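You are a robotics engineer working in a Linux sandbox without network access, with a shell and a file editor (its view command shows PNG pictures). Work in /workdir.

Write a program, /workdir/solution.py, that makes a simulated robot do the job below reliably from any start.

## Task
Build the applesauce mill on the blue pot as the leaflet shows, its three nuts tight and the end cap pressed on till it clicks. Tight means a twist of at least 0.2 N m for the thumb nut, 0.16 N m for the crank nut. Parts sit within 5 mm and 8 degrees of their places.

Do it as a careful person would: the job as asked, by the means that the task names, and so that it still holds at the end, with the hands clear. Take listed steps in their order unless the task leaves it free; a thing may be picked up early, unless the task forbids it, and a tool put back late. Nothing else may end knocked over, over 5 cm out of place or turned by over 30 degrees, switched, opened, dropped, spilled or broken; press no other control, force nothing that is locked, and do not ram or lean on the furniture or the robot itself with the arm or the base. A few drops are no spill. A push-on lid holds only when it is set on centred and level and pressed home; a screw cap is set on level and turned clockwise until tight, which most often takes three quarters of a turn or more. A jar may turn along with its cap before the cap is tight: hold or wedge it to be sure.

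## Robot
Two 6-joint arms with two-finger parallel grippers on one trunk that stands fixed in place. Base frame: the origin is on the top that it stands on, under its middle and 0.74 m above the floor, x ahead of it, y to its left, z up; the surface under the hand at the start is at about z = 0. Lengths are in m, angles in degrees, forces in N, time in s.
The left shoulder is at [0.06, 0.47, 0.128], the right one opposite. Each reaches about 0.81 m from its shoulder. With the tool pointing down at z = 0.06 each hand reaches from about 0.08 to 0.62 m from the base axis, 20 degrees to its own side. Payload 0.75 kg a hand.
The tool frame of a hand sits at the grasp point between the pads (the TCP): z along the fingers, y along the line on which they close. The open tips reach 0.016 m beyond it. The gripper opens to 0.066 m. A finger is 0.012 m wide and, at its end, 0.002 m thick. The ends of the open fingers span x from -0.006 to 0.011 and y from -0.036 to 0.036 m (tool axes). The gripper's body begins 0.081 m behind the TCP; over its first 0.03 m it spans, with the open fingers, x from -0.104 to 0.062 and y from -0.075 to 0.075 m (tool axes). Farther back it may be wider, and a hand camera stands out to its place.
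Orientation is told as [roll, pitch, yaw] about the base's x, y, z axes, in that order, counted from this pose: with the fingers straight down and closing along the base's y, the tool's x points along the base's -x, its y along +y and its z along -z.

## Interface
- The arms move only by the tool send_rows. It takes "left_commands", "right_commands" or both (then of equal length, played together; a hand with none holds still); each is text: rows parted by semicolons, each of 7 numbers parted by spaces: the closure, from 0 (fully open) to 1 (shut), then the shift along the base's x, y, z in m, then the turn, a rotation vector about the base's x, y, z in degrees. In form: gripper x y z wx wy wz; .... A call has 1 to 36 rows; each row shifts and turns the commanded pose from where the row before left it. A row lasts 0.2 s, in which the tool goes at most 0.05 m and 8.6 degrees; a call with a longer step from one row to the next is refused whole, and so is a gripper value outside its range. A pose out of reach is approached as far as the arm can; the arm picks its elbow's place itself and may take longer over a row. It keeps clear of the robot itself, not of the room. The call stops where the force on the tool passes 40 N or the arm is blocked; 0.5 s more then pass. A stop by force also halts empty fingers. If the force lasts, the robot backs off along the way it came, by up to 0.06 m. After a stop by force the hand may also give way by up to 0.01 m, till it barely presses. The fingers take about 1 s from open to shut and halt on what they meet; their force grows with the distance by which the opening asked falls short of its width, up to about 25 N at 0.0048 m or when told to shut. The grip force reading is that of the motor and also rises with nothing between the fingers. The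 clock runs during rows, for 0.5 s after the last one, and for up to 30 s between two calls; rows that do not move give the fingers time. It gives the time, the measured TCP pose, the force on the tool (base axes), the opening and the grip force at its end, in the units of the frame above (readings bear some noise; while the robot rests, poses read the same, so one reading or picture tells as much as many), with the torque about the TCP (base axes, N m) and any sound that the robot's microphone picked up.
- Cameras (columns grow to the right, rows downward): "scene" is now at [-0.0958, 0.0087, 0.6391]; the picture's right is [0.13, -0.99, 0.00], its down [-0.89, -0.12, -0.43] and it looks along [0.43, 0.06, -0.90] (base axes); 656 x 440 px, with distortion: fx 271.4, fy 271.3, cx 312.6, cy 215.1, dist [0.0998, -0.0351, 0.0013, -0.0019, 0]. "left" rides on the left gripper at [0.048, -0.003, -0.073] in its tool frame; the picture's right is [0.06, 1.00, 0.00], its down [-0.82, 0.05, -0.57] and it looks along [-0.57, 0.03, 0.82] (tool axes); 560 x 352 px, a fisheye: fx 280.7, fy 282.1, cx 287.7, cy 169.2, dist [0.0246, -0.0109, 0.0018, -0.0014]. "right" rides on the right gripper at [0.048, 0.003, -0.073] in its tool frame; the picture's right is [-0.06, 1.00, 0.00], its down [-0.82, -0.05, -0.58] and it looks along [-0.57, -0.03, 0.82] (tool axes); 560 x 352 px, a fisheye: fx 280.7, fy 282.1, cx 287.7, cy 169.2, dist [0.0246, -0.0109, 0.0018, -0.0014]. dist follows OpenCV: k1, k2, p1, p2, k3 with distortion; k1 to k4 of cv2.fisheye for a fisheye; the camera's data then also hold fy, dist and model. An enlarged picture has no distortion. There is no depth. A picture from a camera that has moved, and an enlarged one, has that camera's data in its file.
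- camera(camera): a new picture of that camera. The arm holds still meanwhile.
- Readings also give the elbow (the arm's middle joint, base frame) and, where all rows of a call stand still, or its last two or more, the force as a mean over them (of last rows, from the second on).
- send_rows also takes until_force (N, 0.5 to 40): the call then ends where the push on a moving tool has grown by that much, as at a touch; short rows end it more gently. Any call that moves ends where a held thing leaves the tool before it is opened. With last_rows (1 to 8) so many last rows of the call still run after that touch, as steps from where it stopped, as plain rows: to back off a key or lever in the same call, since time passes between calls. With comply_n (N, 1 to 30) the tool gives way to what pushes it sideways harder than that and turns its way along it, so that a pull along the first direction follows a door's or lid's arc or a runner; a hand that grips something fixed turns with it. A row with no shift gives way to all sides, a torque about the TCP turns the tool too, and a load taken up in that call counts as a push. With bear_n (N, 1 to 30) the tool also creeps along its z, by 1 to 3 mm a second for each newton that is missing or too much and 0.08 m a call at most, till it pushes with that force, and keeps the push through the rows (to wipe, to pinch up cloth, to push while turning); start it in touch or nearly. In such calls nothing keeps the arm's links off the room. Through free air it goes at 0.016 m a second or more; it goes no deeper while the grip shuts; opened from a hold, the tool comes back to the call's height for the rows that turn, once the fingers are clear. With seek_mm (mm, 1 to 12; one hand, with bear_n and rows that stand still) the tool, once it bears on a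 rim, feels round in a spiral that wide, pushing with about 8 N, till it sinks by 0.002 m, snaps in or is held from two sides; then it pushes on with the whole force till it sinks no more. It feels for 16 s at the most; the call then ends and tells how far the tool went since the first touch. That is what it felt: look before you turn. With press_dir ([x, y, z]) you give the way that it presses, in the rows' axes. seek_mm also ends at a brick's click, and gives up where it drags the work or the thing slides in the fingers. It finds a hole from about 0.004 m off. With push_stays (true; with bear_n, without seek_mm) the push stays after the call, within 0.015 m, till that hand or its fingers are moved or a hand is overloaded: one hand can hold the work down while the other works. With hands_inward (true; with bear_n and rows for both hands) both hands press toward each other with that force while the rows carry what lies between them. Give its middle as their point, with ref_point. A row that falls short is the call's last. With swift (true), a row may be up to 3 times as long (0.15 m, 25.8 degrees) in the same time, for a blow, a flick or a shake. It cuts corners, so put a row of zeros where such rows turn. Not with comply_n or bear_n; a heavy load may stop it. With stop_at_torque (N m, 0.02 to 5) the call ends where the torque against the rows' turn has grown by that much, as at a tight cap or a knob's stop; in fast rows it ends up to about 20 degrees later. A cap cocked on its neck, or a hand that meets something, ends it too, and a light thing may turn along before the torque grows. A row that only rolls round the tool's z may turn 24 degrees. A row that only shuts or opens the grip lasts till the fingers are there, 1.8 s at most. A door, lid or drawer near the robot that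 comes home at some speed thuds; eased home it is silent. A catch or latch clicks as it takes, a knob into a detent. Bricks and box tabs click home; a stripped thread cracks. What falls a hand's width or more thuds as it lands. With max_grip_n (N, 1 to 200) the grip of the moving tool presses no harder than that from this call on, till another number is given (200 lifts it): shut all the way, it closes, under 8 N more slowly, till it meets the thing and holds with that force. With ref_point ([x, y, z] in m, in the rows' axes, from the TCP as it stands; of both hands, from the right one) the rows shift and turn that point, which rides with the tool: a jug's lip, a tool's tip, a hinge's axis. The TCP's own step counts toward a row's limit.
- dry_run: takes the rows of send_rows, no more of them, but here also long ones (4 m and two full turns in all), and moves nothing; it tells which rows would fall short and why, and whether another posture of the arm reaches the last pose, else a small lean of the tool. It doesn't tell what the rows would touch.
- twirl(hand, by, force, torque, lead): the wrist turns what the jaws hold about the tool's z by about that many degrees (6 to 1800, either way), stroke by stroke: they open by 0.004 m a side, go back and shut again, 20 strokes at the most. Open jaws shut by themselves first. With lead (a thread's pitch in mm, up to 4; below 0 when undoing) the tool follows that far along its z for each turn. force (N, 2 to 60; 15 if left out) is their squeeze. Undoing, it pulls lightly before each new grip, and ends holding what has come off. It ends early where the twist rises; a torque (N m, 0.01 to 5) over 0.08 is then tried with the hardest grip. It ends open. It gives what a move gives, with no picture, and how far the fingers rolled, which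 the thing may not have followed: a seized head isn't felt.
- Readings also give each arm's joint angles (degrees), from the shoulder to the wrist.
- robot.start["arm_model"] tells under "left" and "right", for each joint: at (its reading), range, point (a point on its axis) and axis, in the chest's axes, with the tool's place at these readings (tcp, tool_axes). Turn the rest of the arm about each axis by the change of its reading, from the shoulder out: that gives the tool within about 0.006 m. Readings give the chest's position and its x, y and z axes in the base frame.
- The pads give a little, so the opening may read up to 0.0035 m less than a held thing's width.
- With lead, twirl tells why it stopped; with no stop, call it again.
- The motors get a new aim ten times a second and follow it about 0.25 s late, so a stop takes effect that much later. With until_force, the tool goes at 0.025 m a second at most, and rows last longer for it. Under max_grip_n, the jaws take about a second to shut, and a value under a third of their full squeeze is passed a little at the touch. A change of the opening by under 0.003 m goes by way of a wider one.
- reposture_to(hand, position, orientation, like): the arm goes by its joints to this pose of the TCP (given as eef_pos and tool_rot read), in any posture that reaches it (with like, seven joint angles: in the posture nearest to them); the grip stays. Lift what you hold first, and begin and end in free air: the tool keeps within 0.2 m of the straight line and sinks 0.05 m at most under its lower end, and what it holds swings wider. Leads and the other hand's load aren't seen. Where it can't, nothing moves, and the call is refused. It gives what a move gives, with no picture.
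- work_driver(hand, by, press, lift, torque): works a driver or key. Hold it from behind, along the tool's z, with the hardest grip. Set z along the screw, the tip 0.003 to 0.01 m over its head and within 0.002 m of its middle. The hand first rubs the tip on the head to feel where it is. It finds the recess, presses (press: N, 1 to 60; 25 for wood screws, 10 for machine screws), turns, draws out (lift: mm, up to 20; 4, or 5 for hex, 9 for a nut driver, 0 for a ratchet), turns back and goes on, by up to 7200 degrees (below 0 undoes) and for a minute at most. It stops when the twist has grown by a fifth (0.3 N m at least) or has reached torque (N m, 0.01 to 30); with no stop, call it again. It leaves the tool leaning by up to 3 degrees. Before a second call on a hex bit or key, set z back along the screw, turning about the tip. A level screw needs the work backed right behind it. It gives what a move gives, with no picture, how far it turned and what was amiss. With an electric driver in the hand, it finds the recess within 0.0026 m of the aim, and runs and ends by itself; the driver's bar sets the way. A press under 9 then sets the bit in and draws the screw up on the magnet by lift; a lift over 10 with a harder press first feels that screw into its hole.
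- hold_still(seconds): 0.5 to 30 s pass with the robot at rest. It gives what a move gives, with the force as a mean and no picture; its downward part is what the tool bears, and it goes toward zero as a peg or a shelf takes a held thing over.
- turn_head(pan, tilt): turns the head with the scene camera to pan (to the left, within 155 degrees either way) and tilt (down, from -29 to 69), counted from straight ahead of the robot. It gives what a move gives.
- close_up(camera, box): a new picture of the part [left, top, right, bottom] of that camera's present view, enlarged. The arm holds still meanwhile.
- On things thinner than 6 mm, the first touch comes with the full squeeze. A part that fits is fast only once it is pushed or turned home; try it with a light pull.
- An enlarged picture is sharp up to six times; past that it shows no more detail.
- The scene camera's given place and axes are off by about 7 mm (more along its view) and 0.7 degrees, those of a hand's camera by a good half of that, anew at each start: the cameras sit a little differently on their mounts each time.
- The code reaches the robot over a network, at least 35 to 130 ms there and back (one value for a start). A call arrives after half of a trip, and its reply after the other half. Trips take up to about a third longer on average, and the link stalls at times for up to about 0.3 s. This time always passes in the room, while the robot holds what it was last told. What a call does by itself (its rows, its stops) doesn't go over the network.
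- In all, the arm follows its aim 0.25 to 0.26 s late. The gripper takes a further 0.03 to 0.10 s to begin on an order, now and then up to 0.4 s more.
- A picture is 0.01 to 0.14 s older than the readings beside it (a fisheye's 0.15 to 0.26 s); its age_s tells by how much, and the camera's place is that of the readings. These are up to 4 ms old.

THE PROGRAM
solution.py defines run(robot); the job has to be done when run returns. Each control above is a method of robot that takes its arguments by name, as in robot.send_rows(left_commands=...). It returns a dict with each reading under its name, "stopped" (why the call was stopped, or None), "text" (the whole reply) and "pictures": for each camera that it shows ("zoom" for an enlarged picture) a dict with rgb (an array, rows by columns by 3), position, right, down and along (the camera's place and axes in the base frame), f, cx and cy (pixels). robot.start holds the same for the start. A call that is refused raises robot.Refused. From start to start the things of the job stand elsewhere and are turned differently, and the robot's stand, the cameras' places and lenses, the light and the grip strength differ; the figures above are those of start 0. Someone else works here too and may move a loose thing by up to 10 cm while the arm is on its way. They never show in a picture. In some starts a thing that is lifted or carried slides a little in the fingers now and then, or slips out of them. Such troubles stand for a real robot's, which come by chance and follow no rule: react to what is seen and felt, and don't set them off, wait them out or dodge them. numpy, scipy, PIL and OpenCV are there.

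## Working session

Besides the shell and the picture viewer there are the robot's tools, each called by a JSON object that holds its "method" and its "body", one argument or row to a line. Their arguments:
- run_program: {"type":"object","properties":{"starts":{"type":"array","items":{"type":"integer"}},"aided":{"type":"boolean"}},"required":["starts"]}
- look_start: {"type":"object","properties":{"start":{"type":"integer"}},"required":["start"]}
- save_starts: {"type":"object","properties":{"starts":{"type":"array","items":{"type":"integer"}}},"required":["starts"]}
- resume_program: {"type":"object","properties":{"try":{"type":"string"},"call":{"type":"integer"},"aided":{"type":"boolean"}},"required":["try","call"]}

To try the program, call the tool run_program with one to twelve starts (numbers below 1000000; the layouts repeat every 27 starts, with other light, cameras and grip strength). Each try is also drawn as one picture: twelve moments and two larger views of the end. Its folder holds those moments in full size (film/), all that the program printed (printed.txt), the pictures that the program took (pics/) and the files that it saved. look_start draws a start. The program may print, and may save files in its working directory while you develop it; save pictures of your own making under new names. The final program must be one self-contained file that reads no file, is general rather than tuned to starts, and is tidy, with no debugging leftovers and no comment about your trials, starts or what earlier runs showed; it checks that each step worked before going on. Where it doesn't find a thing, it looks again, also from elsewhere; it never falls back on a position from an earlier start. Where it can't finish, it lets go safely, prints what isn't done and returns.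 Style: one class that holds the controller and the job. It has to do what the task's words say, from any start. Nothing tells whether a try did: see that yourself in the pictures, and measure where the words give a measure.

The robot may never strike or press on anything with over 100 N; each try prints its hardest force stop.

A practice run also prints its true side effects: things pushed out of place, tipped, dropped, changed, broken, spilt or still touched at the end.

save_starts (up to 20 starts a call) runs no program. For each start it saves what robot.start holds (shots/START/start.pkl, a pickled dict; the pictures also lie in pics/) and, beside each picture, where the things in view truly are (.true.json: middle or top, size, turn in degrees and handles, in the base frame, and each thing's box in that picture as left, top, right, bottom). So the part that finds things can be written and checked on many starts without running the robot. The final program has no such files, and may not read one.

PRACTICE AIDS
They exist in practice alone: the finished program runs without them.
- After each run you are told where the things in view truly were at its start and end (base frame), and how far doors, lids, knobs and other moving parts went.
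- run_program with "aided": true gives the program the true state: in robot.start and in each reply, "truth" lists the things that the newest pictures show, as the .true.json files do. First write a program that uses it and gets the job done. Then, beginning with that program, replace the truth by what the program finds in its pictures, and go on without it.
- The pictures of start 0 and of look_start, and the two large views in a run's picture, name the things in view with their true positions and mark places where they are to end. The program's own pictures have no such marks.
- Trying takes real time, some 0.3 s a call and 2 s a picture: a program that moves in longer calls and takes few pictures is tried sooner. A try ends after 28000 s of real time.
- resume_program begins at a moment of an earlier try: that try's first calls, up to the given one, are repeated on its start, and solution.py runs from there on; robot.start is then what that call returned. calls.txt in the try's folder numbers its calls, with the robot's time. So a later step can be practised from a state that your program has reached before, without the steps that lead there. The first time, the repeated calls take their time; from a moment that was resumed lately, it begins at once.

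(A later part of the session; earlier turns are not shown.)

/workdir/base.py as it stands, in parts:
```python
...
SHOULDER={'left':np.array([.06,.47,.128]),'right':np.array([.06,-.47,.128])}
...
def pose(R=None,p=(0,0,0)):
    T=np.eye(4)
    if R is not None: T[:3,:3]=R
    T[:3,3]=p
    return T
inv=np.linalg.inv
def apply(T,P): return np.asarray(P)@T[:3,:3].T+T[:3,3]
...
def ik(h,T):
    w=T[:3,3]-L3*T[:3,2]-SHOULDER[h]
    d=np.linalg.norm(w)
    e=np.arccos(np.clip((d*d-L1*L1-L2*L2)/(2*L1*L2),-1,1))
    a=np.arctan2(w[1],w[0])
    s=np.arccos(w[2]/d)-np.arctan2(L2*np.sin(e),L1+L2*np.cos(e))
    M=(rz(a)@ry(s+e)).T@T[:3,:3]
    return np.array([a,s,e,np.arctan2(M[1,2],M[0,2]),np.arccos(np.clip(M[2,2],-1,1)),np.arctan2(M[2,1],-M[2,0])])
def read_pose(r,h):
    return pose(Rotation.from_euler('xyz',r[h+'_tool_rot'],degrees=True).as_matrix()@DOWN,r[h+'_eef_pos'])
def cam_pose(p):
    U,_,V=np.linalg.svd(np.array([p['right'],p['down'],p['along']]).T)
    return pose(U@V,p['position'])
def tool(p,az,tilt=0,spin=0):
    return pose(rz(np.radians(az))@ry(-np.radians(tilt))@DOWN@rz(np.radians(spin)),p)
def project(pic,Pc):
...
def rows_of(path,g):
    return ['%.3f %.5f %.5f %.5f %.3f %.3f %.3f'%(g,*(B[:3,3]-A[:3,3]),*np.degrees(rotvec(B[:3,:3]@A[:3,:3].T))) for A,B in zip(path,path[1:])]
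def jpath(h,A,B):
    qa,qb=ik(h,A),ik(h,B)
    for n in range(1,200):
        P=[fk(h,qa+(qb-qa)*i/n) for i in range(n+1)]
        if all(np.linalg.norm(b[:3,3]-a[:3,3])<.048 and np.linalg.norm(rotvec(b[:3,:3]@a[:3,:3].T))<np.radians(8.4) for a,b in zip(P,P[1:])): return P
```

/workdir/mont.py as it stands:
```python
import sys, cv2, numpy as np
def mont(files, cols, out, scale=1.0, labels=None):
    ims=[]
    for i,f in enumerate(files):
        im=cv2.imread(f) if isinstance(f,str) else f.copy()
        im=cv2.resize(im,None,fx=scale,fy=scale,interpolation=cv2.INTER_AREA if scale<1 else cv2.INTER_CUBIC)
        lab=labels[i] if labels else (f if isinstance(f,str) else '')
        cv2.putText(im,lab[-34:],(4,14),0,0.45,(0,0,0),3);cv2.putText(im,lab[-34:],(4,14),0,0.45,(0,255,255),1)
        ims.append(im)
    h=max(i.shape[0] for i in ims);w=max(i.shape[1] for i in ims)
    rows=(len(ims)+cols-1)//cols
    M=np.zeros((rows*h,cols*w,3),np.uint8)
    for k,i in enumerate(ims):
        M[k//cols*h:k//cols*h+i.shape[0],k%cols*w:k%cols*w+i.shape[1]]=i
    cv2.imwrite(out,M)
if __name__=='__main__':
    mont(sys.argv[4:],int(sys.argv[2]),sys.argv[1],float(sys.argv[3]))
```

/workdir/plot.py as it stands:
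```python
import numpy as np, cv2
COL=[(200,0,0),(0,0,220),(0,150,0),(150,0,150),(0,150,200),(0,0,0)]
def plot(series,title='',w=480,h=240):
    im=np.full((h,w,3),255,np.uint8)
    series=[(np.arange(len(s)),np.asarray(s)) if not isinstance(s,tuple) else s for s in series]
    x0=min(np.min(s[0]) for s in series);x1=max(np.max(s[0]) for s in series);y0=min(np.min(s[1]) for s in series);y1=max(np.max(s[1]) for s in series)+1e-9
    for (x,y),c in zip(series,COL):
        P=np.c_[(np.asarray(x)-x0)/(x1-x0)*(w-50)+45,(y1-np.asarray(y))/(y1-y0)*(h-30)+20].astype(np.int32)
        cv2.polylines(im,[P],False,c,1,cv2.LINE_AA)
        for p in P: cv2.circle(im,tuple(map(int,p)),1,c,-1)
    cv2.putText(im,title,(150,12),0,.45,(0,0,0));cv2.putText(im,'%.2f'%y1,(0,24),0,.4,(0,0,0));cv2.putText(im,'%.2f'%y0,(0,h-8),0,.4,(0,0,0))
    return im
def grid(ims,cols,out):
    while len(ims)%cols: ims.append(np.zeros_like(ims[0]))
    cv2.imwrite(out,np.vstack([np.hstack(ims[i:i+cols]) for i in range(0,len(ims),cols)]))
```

View /workdir/v/a.png

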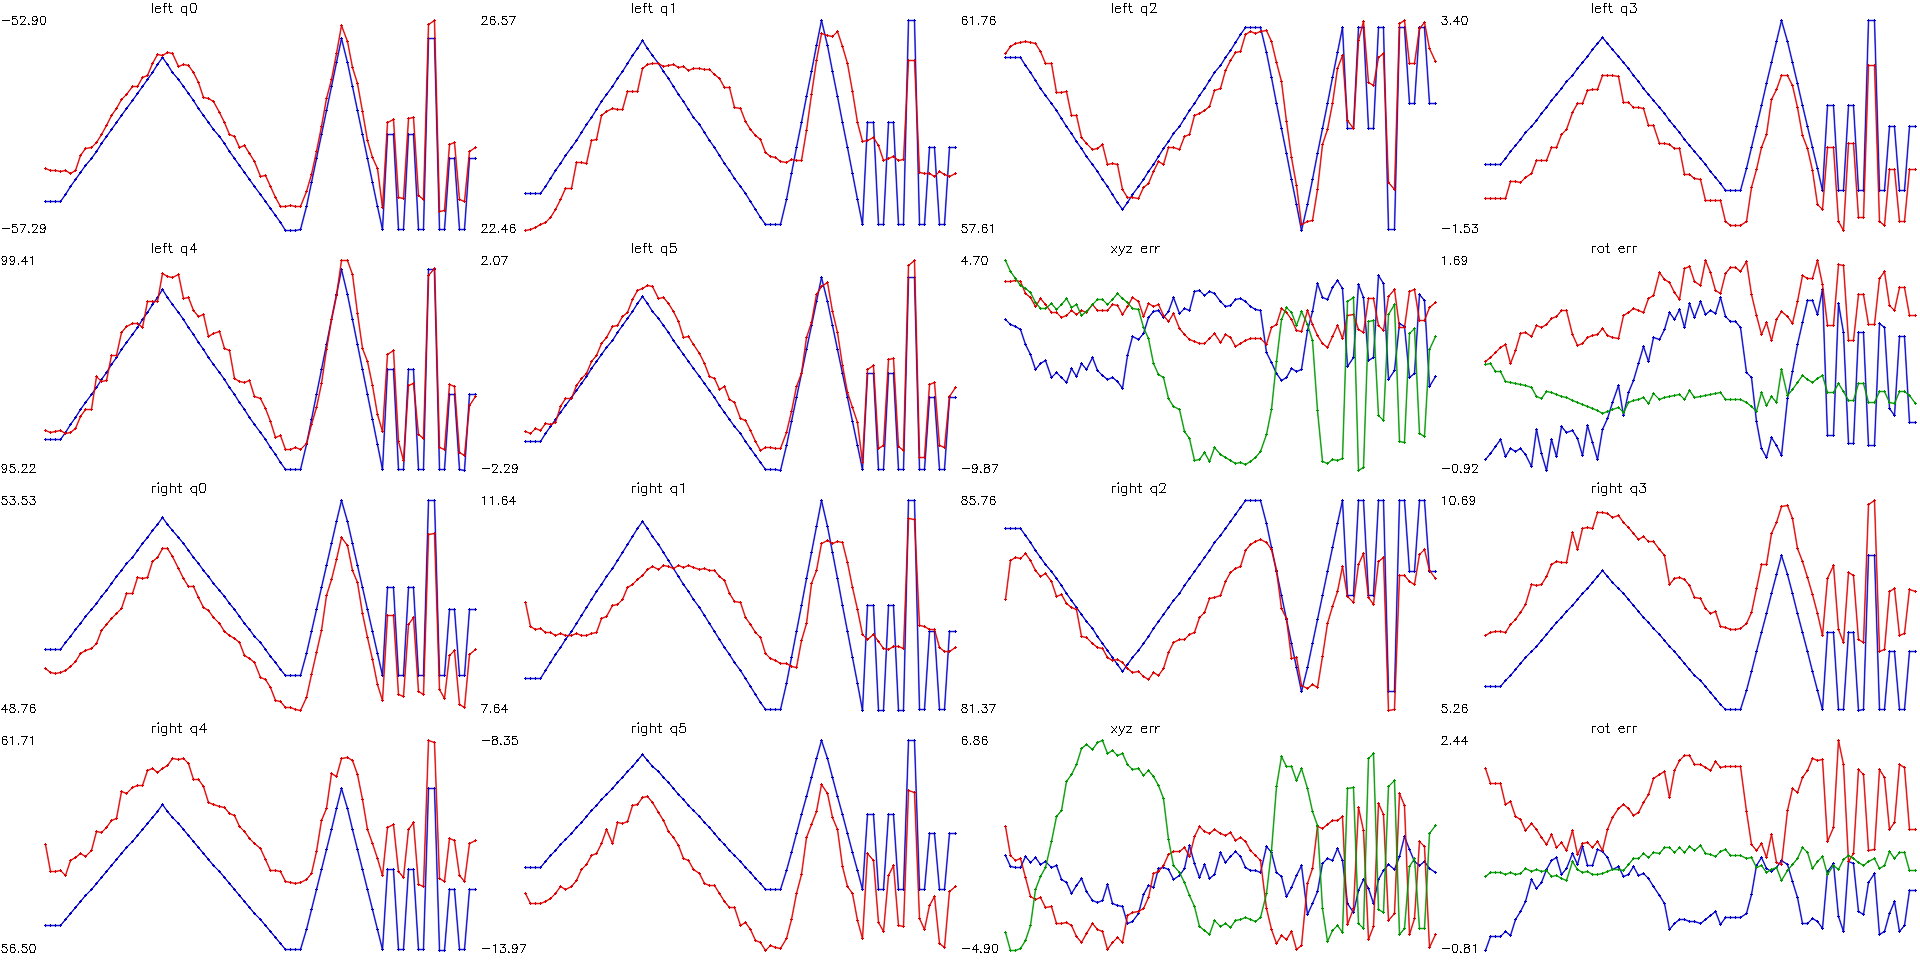

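```bash
cd /workdir
cat > solution.py <<'E'
import sys; sys.path.insert(0,'/workdir')
from base import *
def run(robot):
    S={'r':robot.start}; log=[]
    cmd={h:read_pose(robot.start,h) for h in SHOULDER}
    G={h:0 for h in SHOULDER}
    def go(**goal):
        rows={h:rows_of(jpath(h,cmd[h],T),G[h]) for h,T in goal.items()}
        cmd.update(goal)
        n=max(map(len,rows.values()))+7
        for h in rows: rows[h]+=['%g 0 0 0 0 0 0'%G[h]]*(n-len(rows[h]))
        for i in range(0,n,36):
            S['r']=robot.send_rows(**{h+'_commands':';'.join(v[i:i+36]) for h,v in rows.items()})
            if S['r']['stopped']: print('STOP',S['r']['stopped'])
    def rec(tag,pic,cam='scene'): log.append(dict(tag=tag,cam=cam,pic=pic,r={k:v for k,v in S['r'].items() if k!='pictures'},cmd=dict(cmd)))
    go(left=tool([.22,.62,.30],45),right=tool([.22,-.62,.30],-45))
    S['r']=robot.turn_head(pan=4,tilt=57)
    r=robot.camera(camera='scene'); p=r['pictures']['scene']; truth=r['truth']; rec('scene',p)
    for t in truth:
        c=apply(inv(cam_pose(p)),[t['centre']]); (cx,cy),=project(p,c)
        w=max(45,max(t['size'])/c[0,2]*p['f']*0.85)
        rec(t['name'],robot.close_up(camera='scene', box=[cx-w,cy-w*.67,cx+w,cy+w*.67])['pictures']['zoom'])
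    mount={h:inv(read_pose(robot.start,h))@cam_pose(robot.start['pictures'][h]) for h in SHOULDER}
    T={t['name']:t for t in truth}
    for a,b in [('enamel pot','pot collar'),('mill bowl','spindle'),('sieve disc','sweep paddle'),('thrust washer','spring'),('bearing bush','crank'),('thumb nut','wooden grip'),('mill bowl','end cap'),('enamel pot','crank nut'),('sieve disc','bridge bar')]:
        goal={}
        for h,n in (('left',a),('right',b)):
            c=np.array(T[n]['centre']); best=None
            az0=np.degrees(np.arctan2(*(c-SHOULDER[h])[1::-1]))
            for d in (.2,.25,.3,.35):
              for daz in range(-150,151,15):
                for tilt in (25,15,5,-10):
                    X=tool([0,0,0],az0+daz,tilt); C=X@mount[h]
                    X[:3,3]=c-C[:3,:3]@np.array([0,-.3,.95])*d-C[:3,3]
                    q=np.degrees(ik(h,X))
                    if X[2,3]>.135 and X[0,3]<.45 and np.hypot(*X[:2,3])>.2 and d>1.2*max(T[n]['size']) and 20<q[2]<145 and abs(q[0])<80 and abs(q[3])<70 and 20<q[4]<122 and abs(q[5])<160 and q[1]>-30:
                        cost=d*100-tilt*.5+abs(daz)*.02
                        if best is None or cost<best[0]: best=cost,X
            goal[h]=best[1]
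        go(**{h:pose(p=[0,0,.03])@X for h,X in goal.items()}) if False else None
        go(**goal)
        for h,n in (('left',a),('right',b)):
            c=apply(inv(read_pose(S['r'],h)@mount[h]),[T[n]['centre']]); (cx,cy),=project(robot.start['pictures'][h],c)
            w=max(47,max(T[n]['size'])/c[0,2]*280*.5+25)
            rec(n,robot.close_up(camera=h, box=[cx-w,max(0,cy-w),cx+w,cy+w])['pictures']['zoom'],h)
    for g in (0,.6,1):
        G.update(left=g,right=g); go(**cmd)
        for h in SHOULDER: rec('fingers',robot.close_up(camera=h, box=[168,20,408,260])['pictures']['zoom'],h)
    G.update(left=0,right=0)
    go(left=tool([.29,.12,.24],-55),right=tool([.27,-.1,.25],80,60))
    for az in (-90,0):
        go(left=tool([.29,.12,.24],az))
        rec('other',robot.close_up(camera='right', box=[150,0,430,280])['pictures']['zoom'],'right')
        c=apply(inv(cam_pose(p)),[[.29,.12,.3]]); (cx,cy),=project(p,c); w=110
        rec('other',robot.close_up(camera='scene', box=[cx-w,max(0,cy-w*.67),cx+w,cy+w*.67])['pictures']['zoom'])
    pickle.dump(dict(log=log,truth=truth),open('log.pkl','wb'))
E
```

```text
(no output)
```

{"method": "run_program", "body": {
  "starts": [3,14],
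  "aided": true
}}

```text
start 3: the program ran to its end; ended at 63 s after 62 calls; force stops 0; side effects: none; picture: runs/009_start3/film.png
truly, at the start (base frame, m): enamel pot middle [0.273, 0.091, 0.04], turned -4.0 degrees; pot collar middle [0.225, -0.13, 0.009], turned -105.0 degrees; mill bowl middle [0.393, 0.345, 0.051], turned -90.0 degrees; sieve disc middle [0.236, 0.275, 0.011], turned -84.0 degrees; spindle middle [0.425, -0.322, 0.06], turned -77.0 degrees; sweep paddle middle [0.116, -0.337, 0.02], turned 101.0 degrees; spring middle [0.423, -0.427, 0.012], turned -89.0 degrees; thrust washer middle [0.169, 0.375, 0.004], turned 0.0 degrees; bridge bar middle [0.377, -0.13, 0.005], turned -95.0 degrees; bearing bush middle [0.099, 0.137, 0.009], turned 104.0 degrees; crank middle [0.458, -0.115, 0.025], turned -87.0 degrees; wooden grip middle [0.212, -0.273, 0.016], turned 78.0 degrees; thumb nut middle [0.263, 0.421, 0.007], turned 151.0 degrees; thumb nut middle [0.232, 0.364, 0.007], turned 172.0 degrees; crank nut middle [0.496, -0.223, 0.008], turned -119.0 degrees; end cap middle [0.417, -0.386, 0.008], turned -46.0 degrees
truly, at the end (base frame, m): enamel pot middle [0.273, 0.091, 0.04], turned -4.0 degrees; pot collar middle [0.225, -0.13, 0.009], turned -105.0 degrees; mill bowl middle [0.393, 0.345, 0.051], turned -90.0 degrees; sieve disc middle [0.236, 0.275, 0.011], turned -84.0 degrees; spindle middle [0.425, -0.322, 0.06], turned -77.0 degrees; sweep paddle middle [0.116, -0.337, 0.02], turned 101.0 degrees; spring middle [0.423, -0.427, 0.012], turned -89.0 degrees; thrust washer middle [0.169, 0.375, 0.004], turned 0.0 degrees; bridge bar middle [0.377, -0.13, 0.005], turned -95.0 degrees; bearing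 bush middle [0.099, 0.137, 0.009], turned 104.0 degrees; crank middle [0.458, -0.115, 0.025], turned -87.0 degrees; wooden grip middle [0.212, -0.273, 0.016], turned 78.0 degrees; thumb nut middle [0.263, 0.421, 0.007], turned 151.0 degrees; thumb nut middle [0.232, 0.364, 0.007], turned 172.0 degrees; crank nut middle [0.496, -0.223, 0.008], turned -119.0 degrees; end cap middle [0.417, -0.386, 0.008], turned -46.0 degrees

start 14: the program ran to its end; ended at 61 s after 62 calls; force stops 0; side effects: none; picture: runs/009_start14/film.png
truly, at the start (base frame, m): enamel pot middle [0.348, 0.075, 0.04], turned -90.0 degrees; pot collar middle [0.324, -0.134, 0.009], turned -88.0 degrees; mill bowl middle [0.401, 0.381, 0.051], turned -86.0 degrees; sieve disc middle [0.197, 0.19, 0.011], turned -76.0 degrees; spindle middle [0.374, -0.288, 0.06], turned -90.0 degrees; sweep paddle middle [0.145, -0.287, 0.02], turned -176.0 degrees; spring middle [0.476, -0.35, 0.012], turned 16.0 degrees; thrust washer middle [0.097, 0.366, 0.004], turned 161.0 degrees; bridge bar middle [0.452, -0.166, 0.005], turned -94.0 degrees; bearing bush middle [0.261, 0.37, 0.009], turned -97.0 degrees; crank middle [0.511, -0.094, 0.025], turned -95.0 degrees; wooden grip middle [0.541, -0.323, 0.016], turned 140.0 degrees; thumb nut middle [0.252, 0.309, 0.007], turned -20.0 degrees; thumb nut middle [0.368, 0.241, 0.007], turned 163.0 degrees; crank nut middle [0.577, -0.192, 0.008], turned 62.0 degrees; end cap middle [0.43, -0.33, 0.008], turned -66.0 degrees
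truly, at the end (base frame, m): enamel pot middle [0.348, 0.075, 0.04], turned -90.0 degrees; pot collar middle [0.324, -0.134, 0.009], turned -88.0 degrees; mill bowl middle [0.401, 0.381, 0.051], turned -86.0 degrees; sieve disc middle [0.197, 0.19, 0.011], turned -76.0 degrees; spindle middle [0.374, -0.288, 0.06], turned -90.0 degrees; sweep paddle middle [0.145, -0.287, 0.02], turned -176.0 degrees; spring middle [0.476, -0.35, 0.012], turned 16.0 degrees; thrust washer middle [0.097, 0.366, 0.004], turned 161.0 degrees; bridge bar middle [0.452, -0.166, 0.005], turned -94.0 degrees; bearing bush middle [0.261, 0.37, 0.009], turned -97.0 degrees; crank middle [0.511, -0.094, 0.025], turned -95.0 degrees; thumb nut middle [0.252, 0.309, 0.007], turned -20.0 degrees; thumb nut middle [0.368, 0.241, 0.007], turned 163.0 degrees; end cap middle [0.43, -0.33, 0.008], turned -66.0 degrees; spindle holder middle [0.374, -0.288, 0.01], turned -90.0 degrees; leaflet middle [0.643, 0.077, 0.133], turned -90.0 degrees
```

```bash
cd /workdir; python3 - <<'E'
from base import *; from mont import mont
L=pickle.load(open('runs/009_start14/log.pkl','rb'))['log']
H=[e for e in L if e['cam']!='scene' or e['tag']=='other']
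f=lambda l,o,c:mont([e['pic']['rgb'][...,::-1] for e in l],c,o,.88,[e['tag'] for e in l])
f(H[:12],'v/a.jpg',4); f([H[i] for i in (13,17,18,22,24,25,26,27)],'v/b.jpg',4)
E
```

```text
(no output)
```

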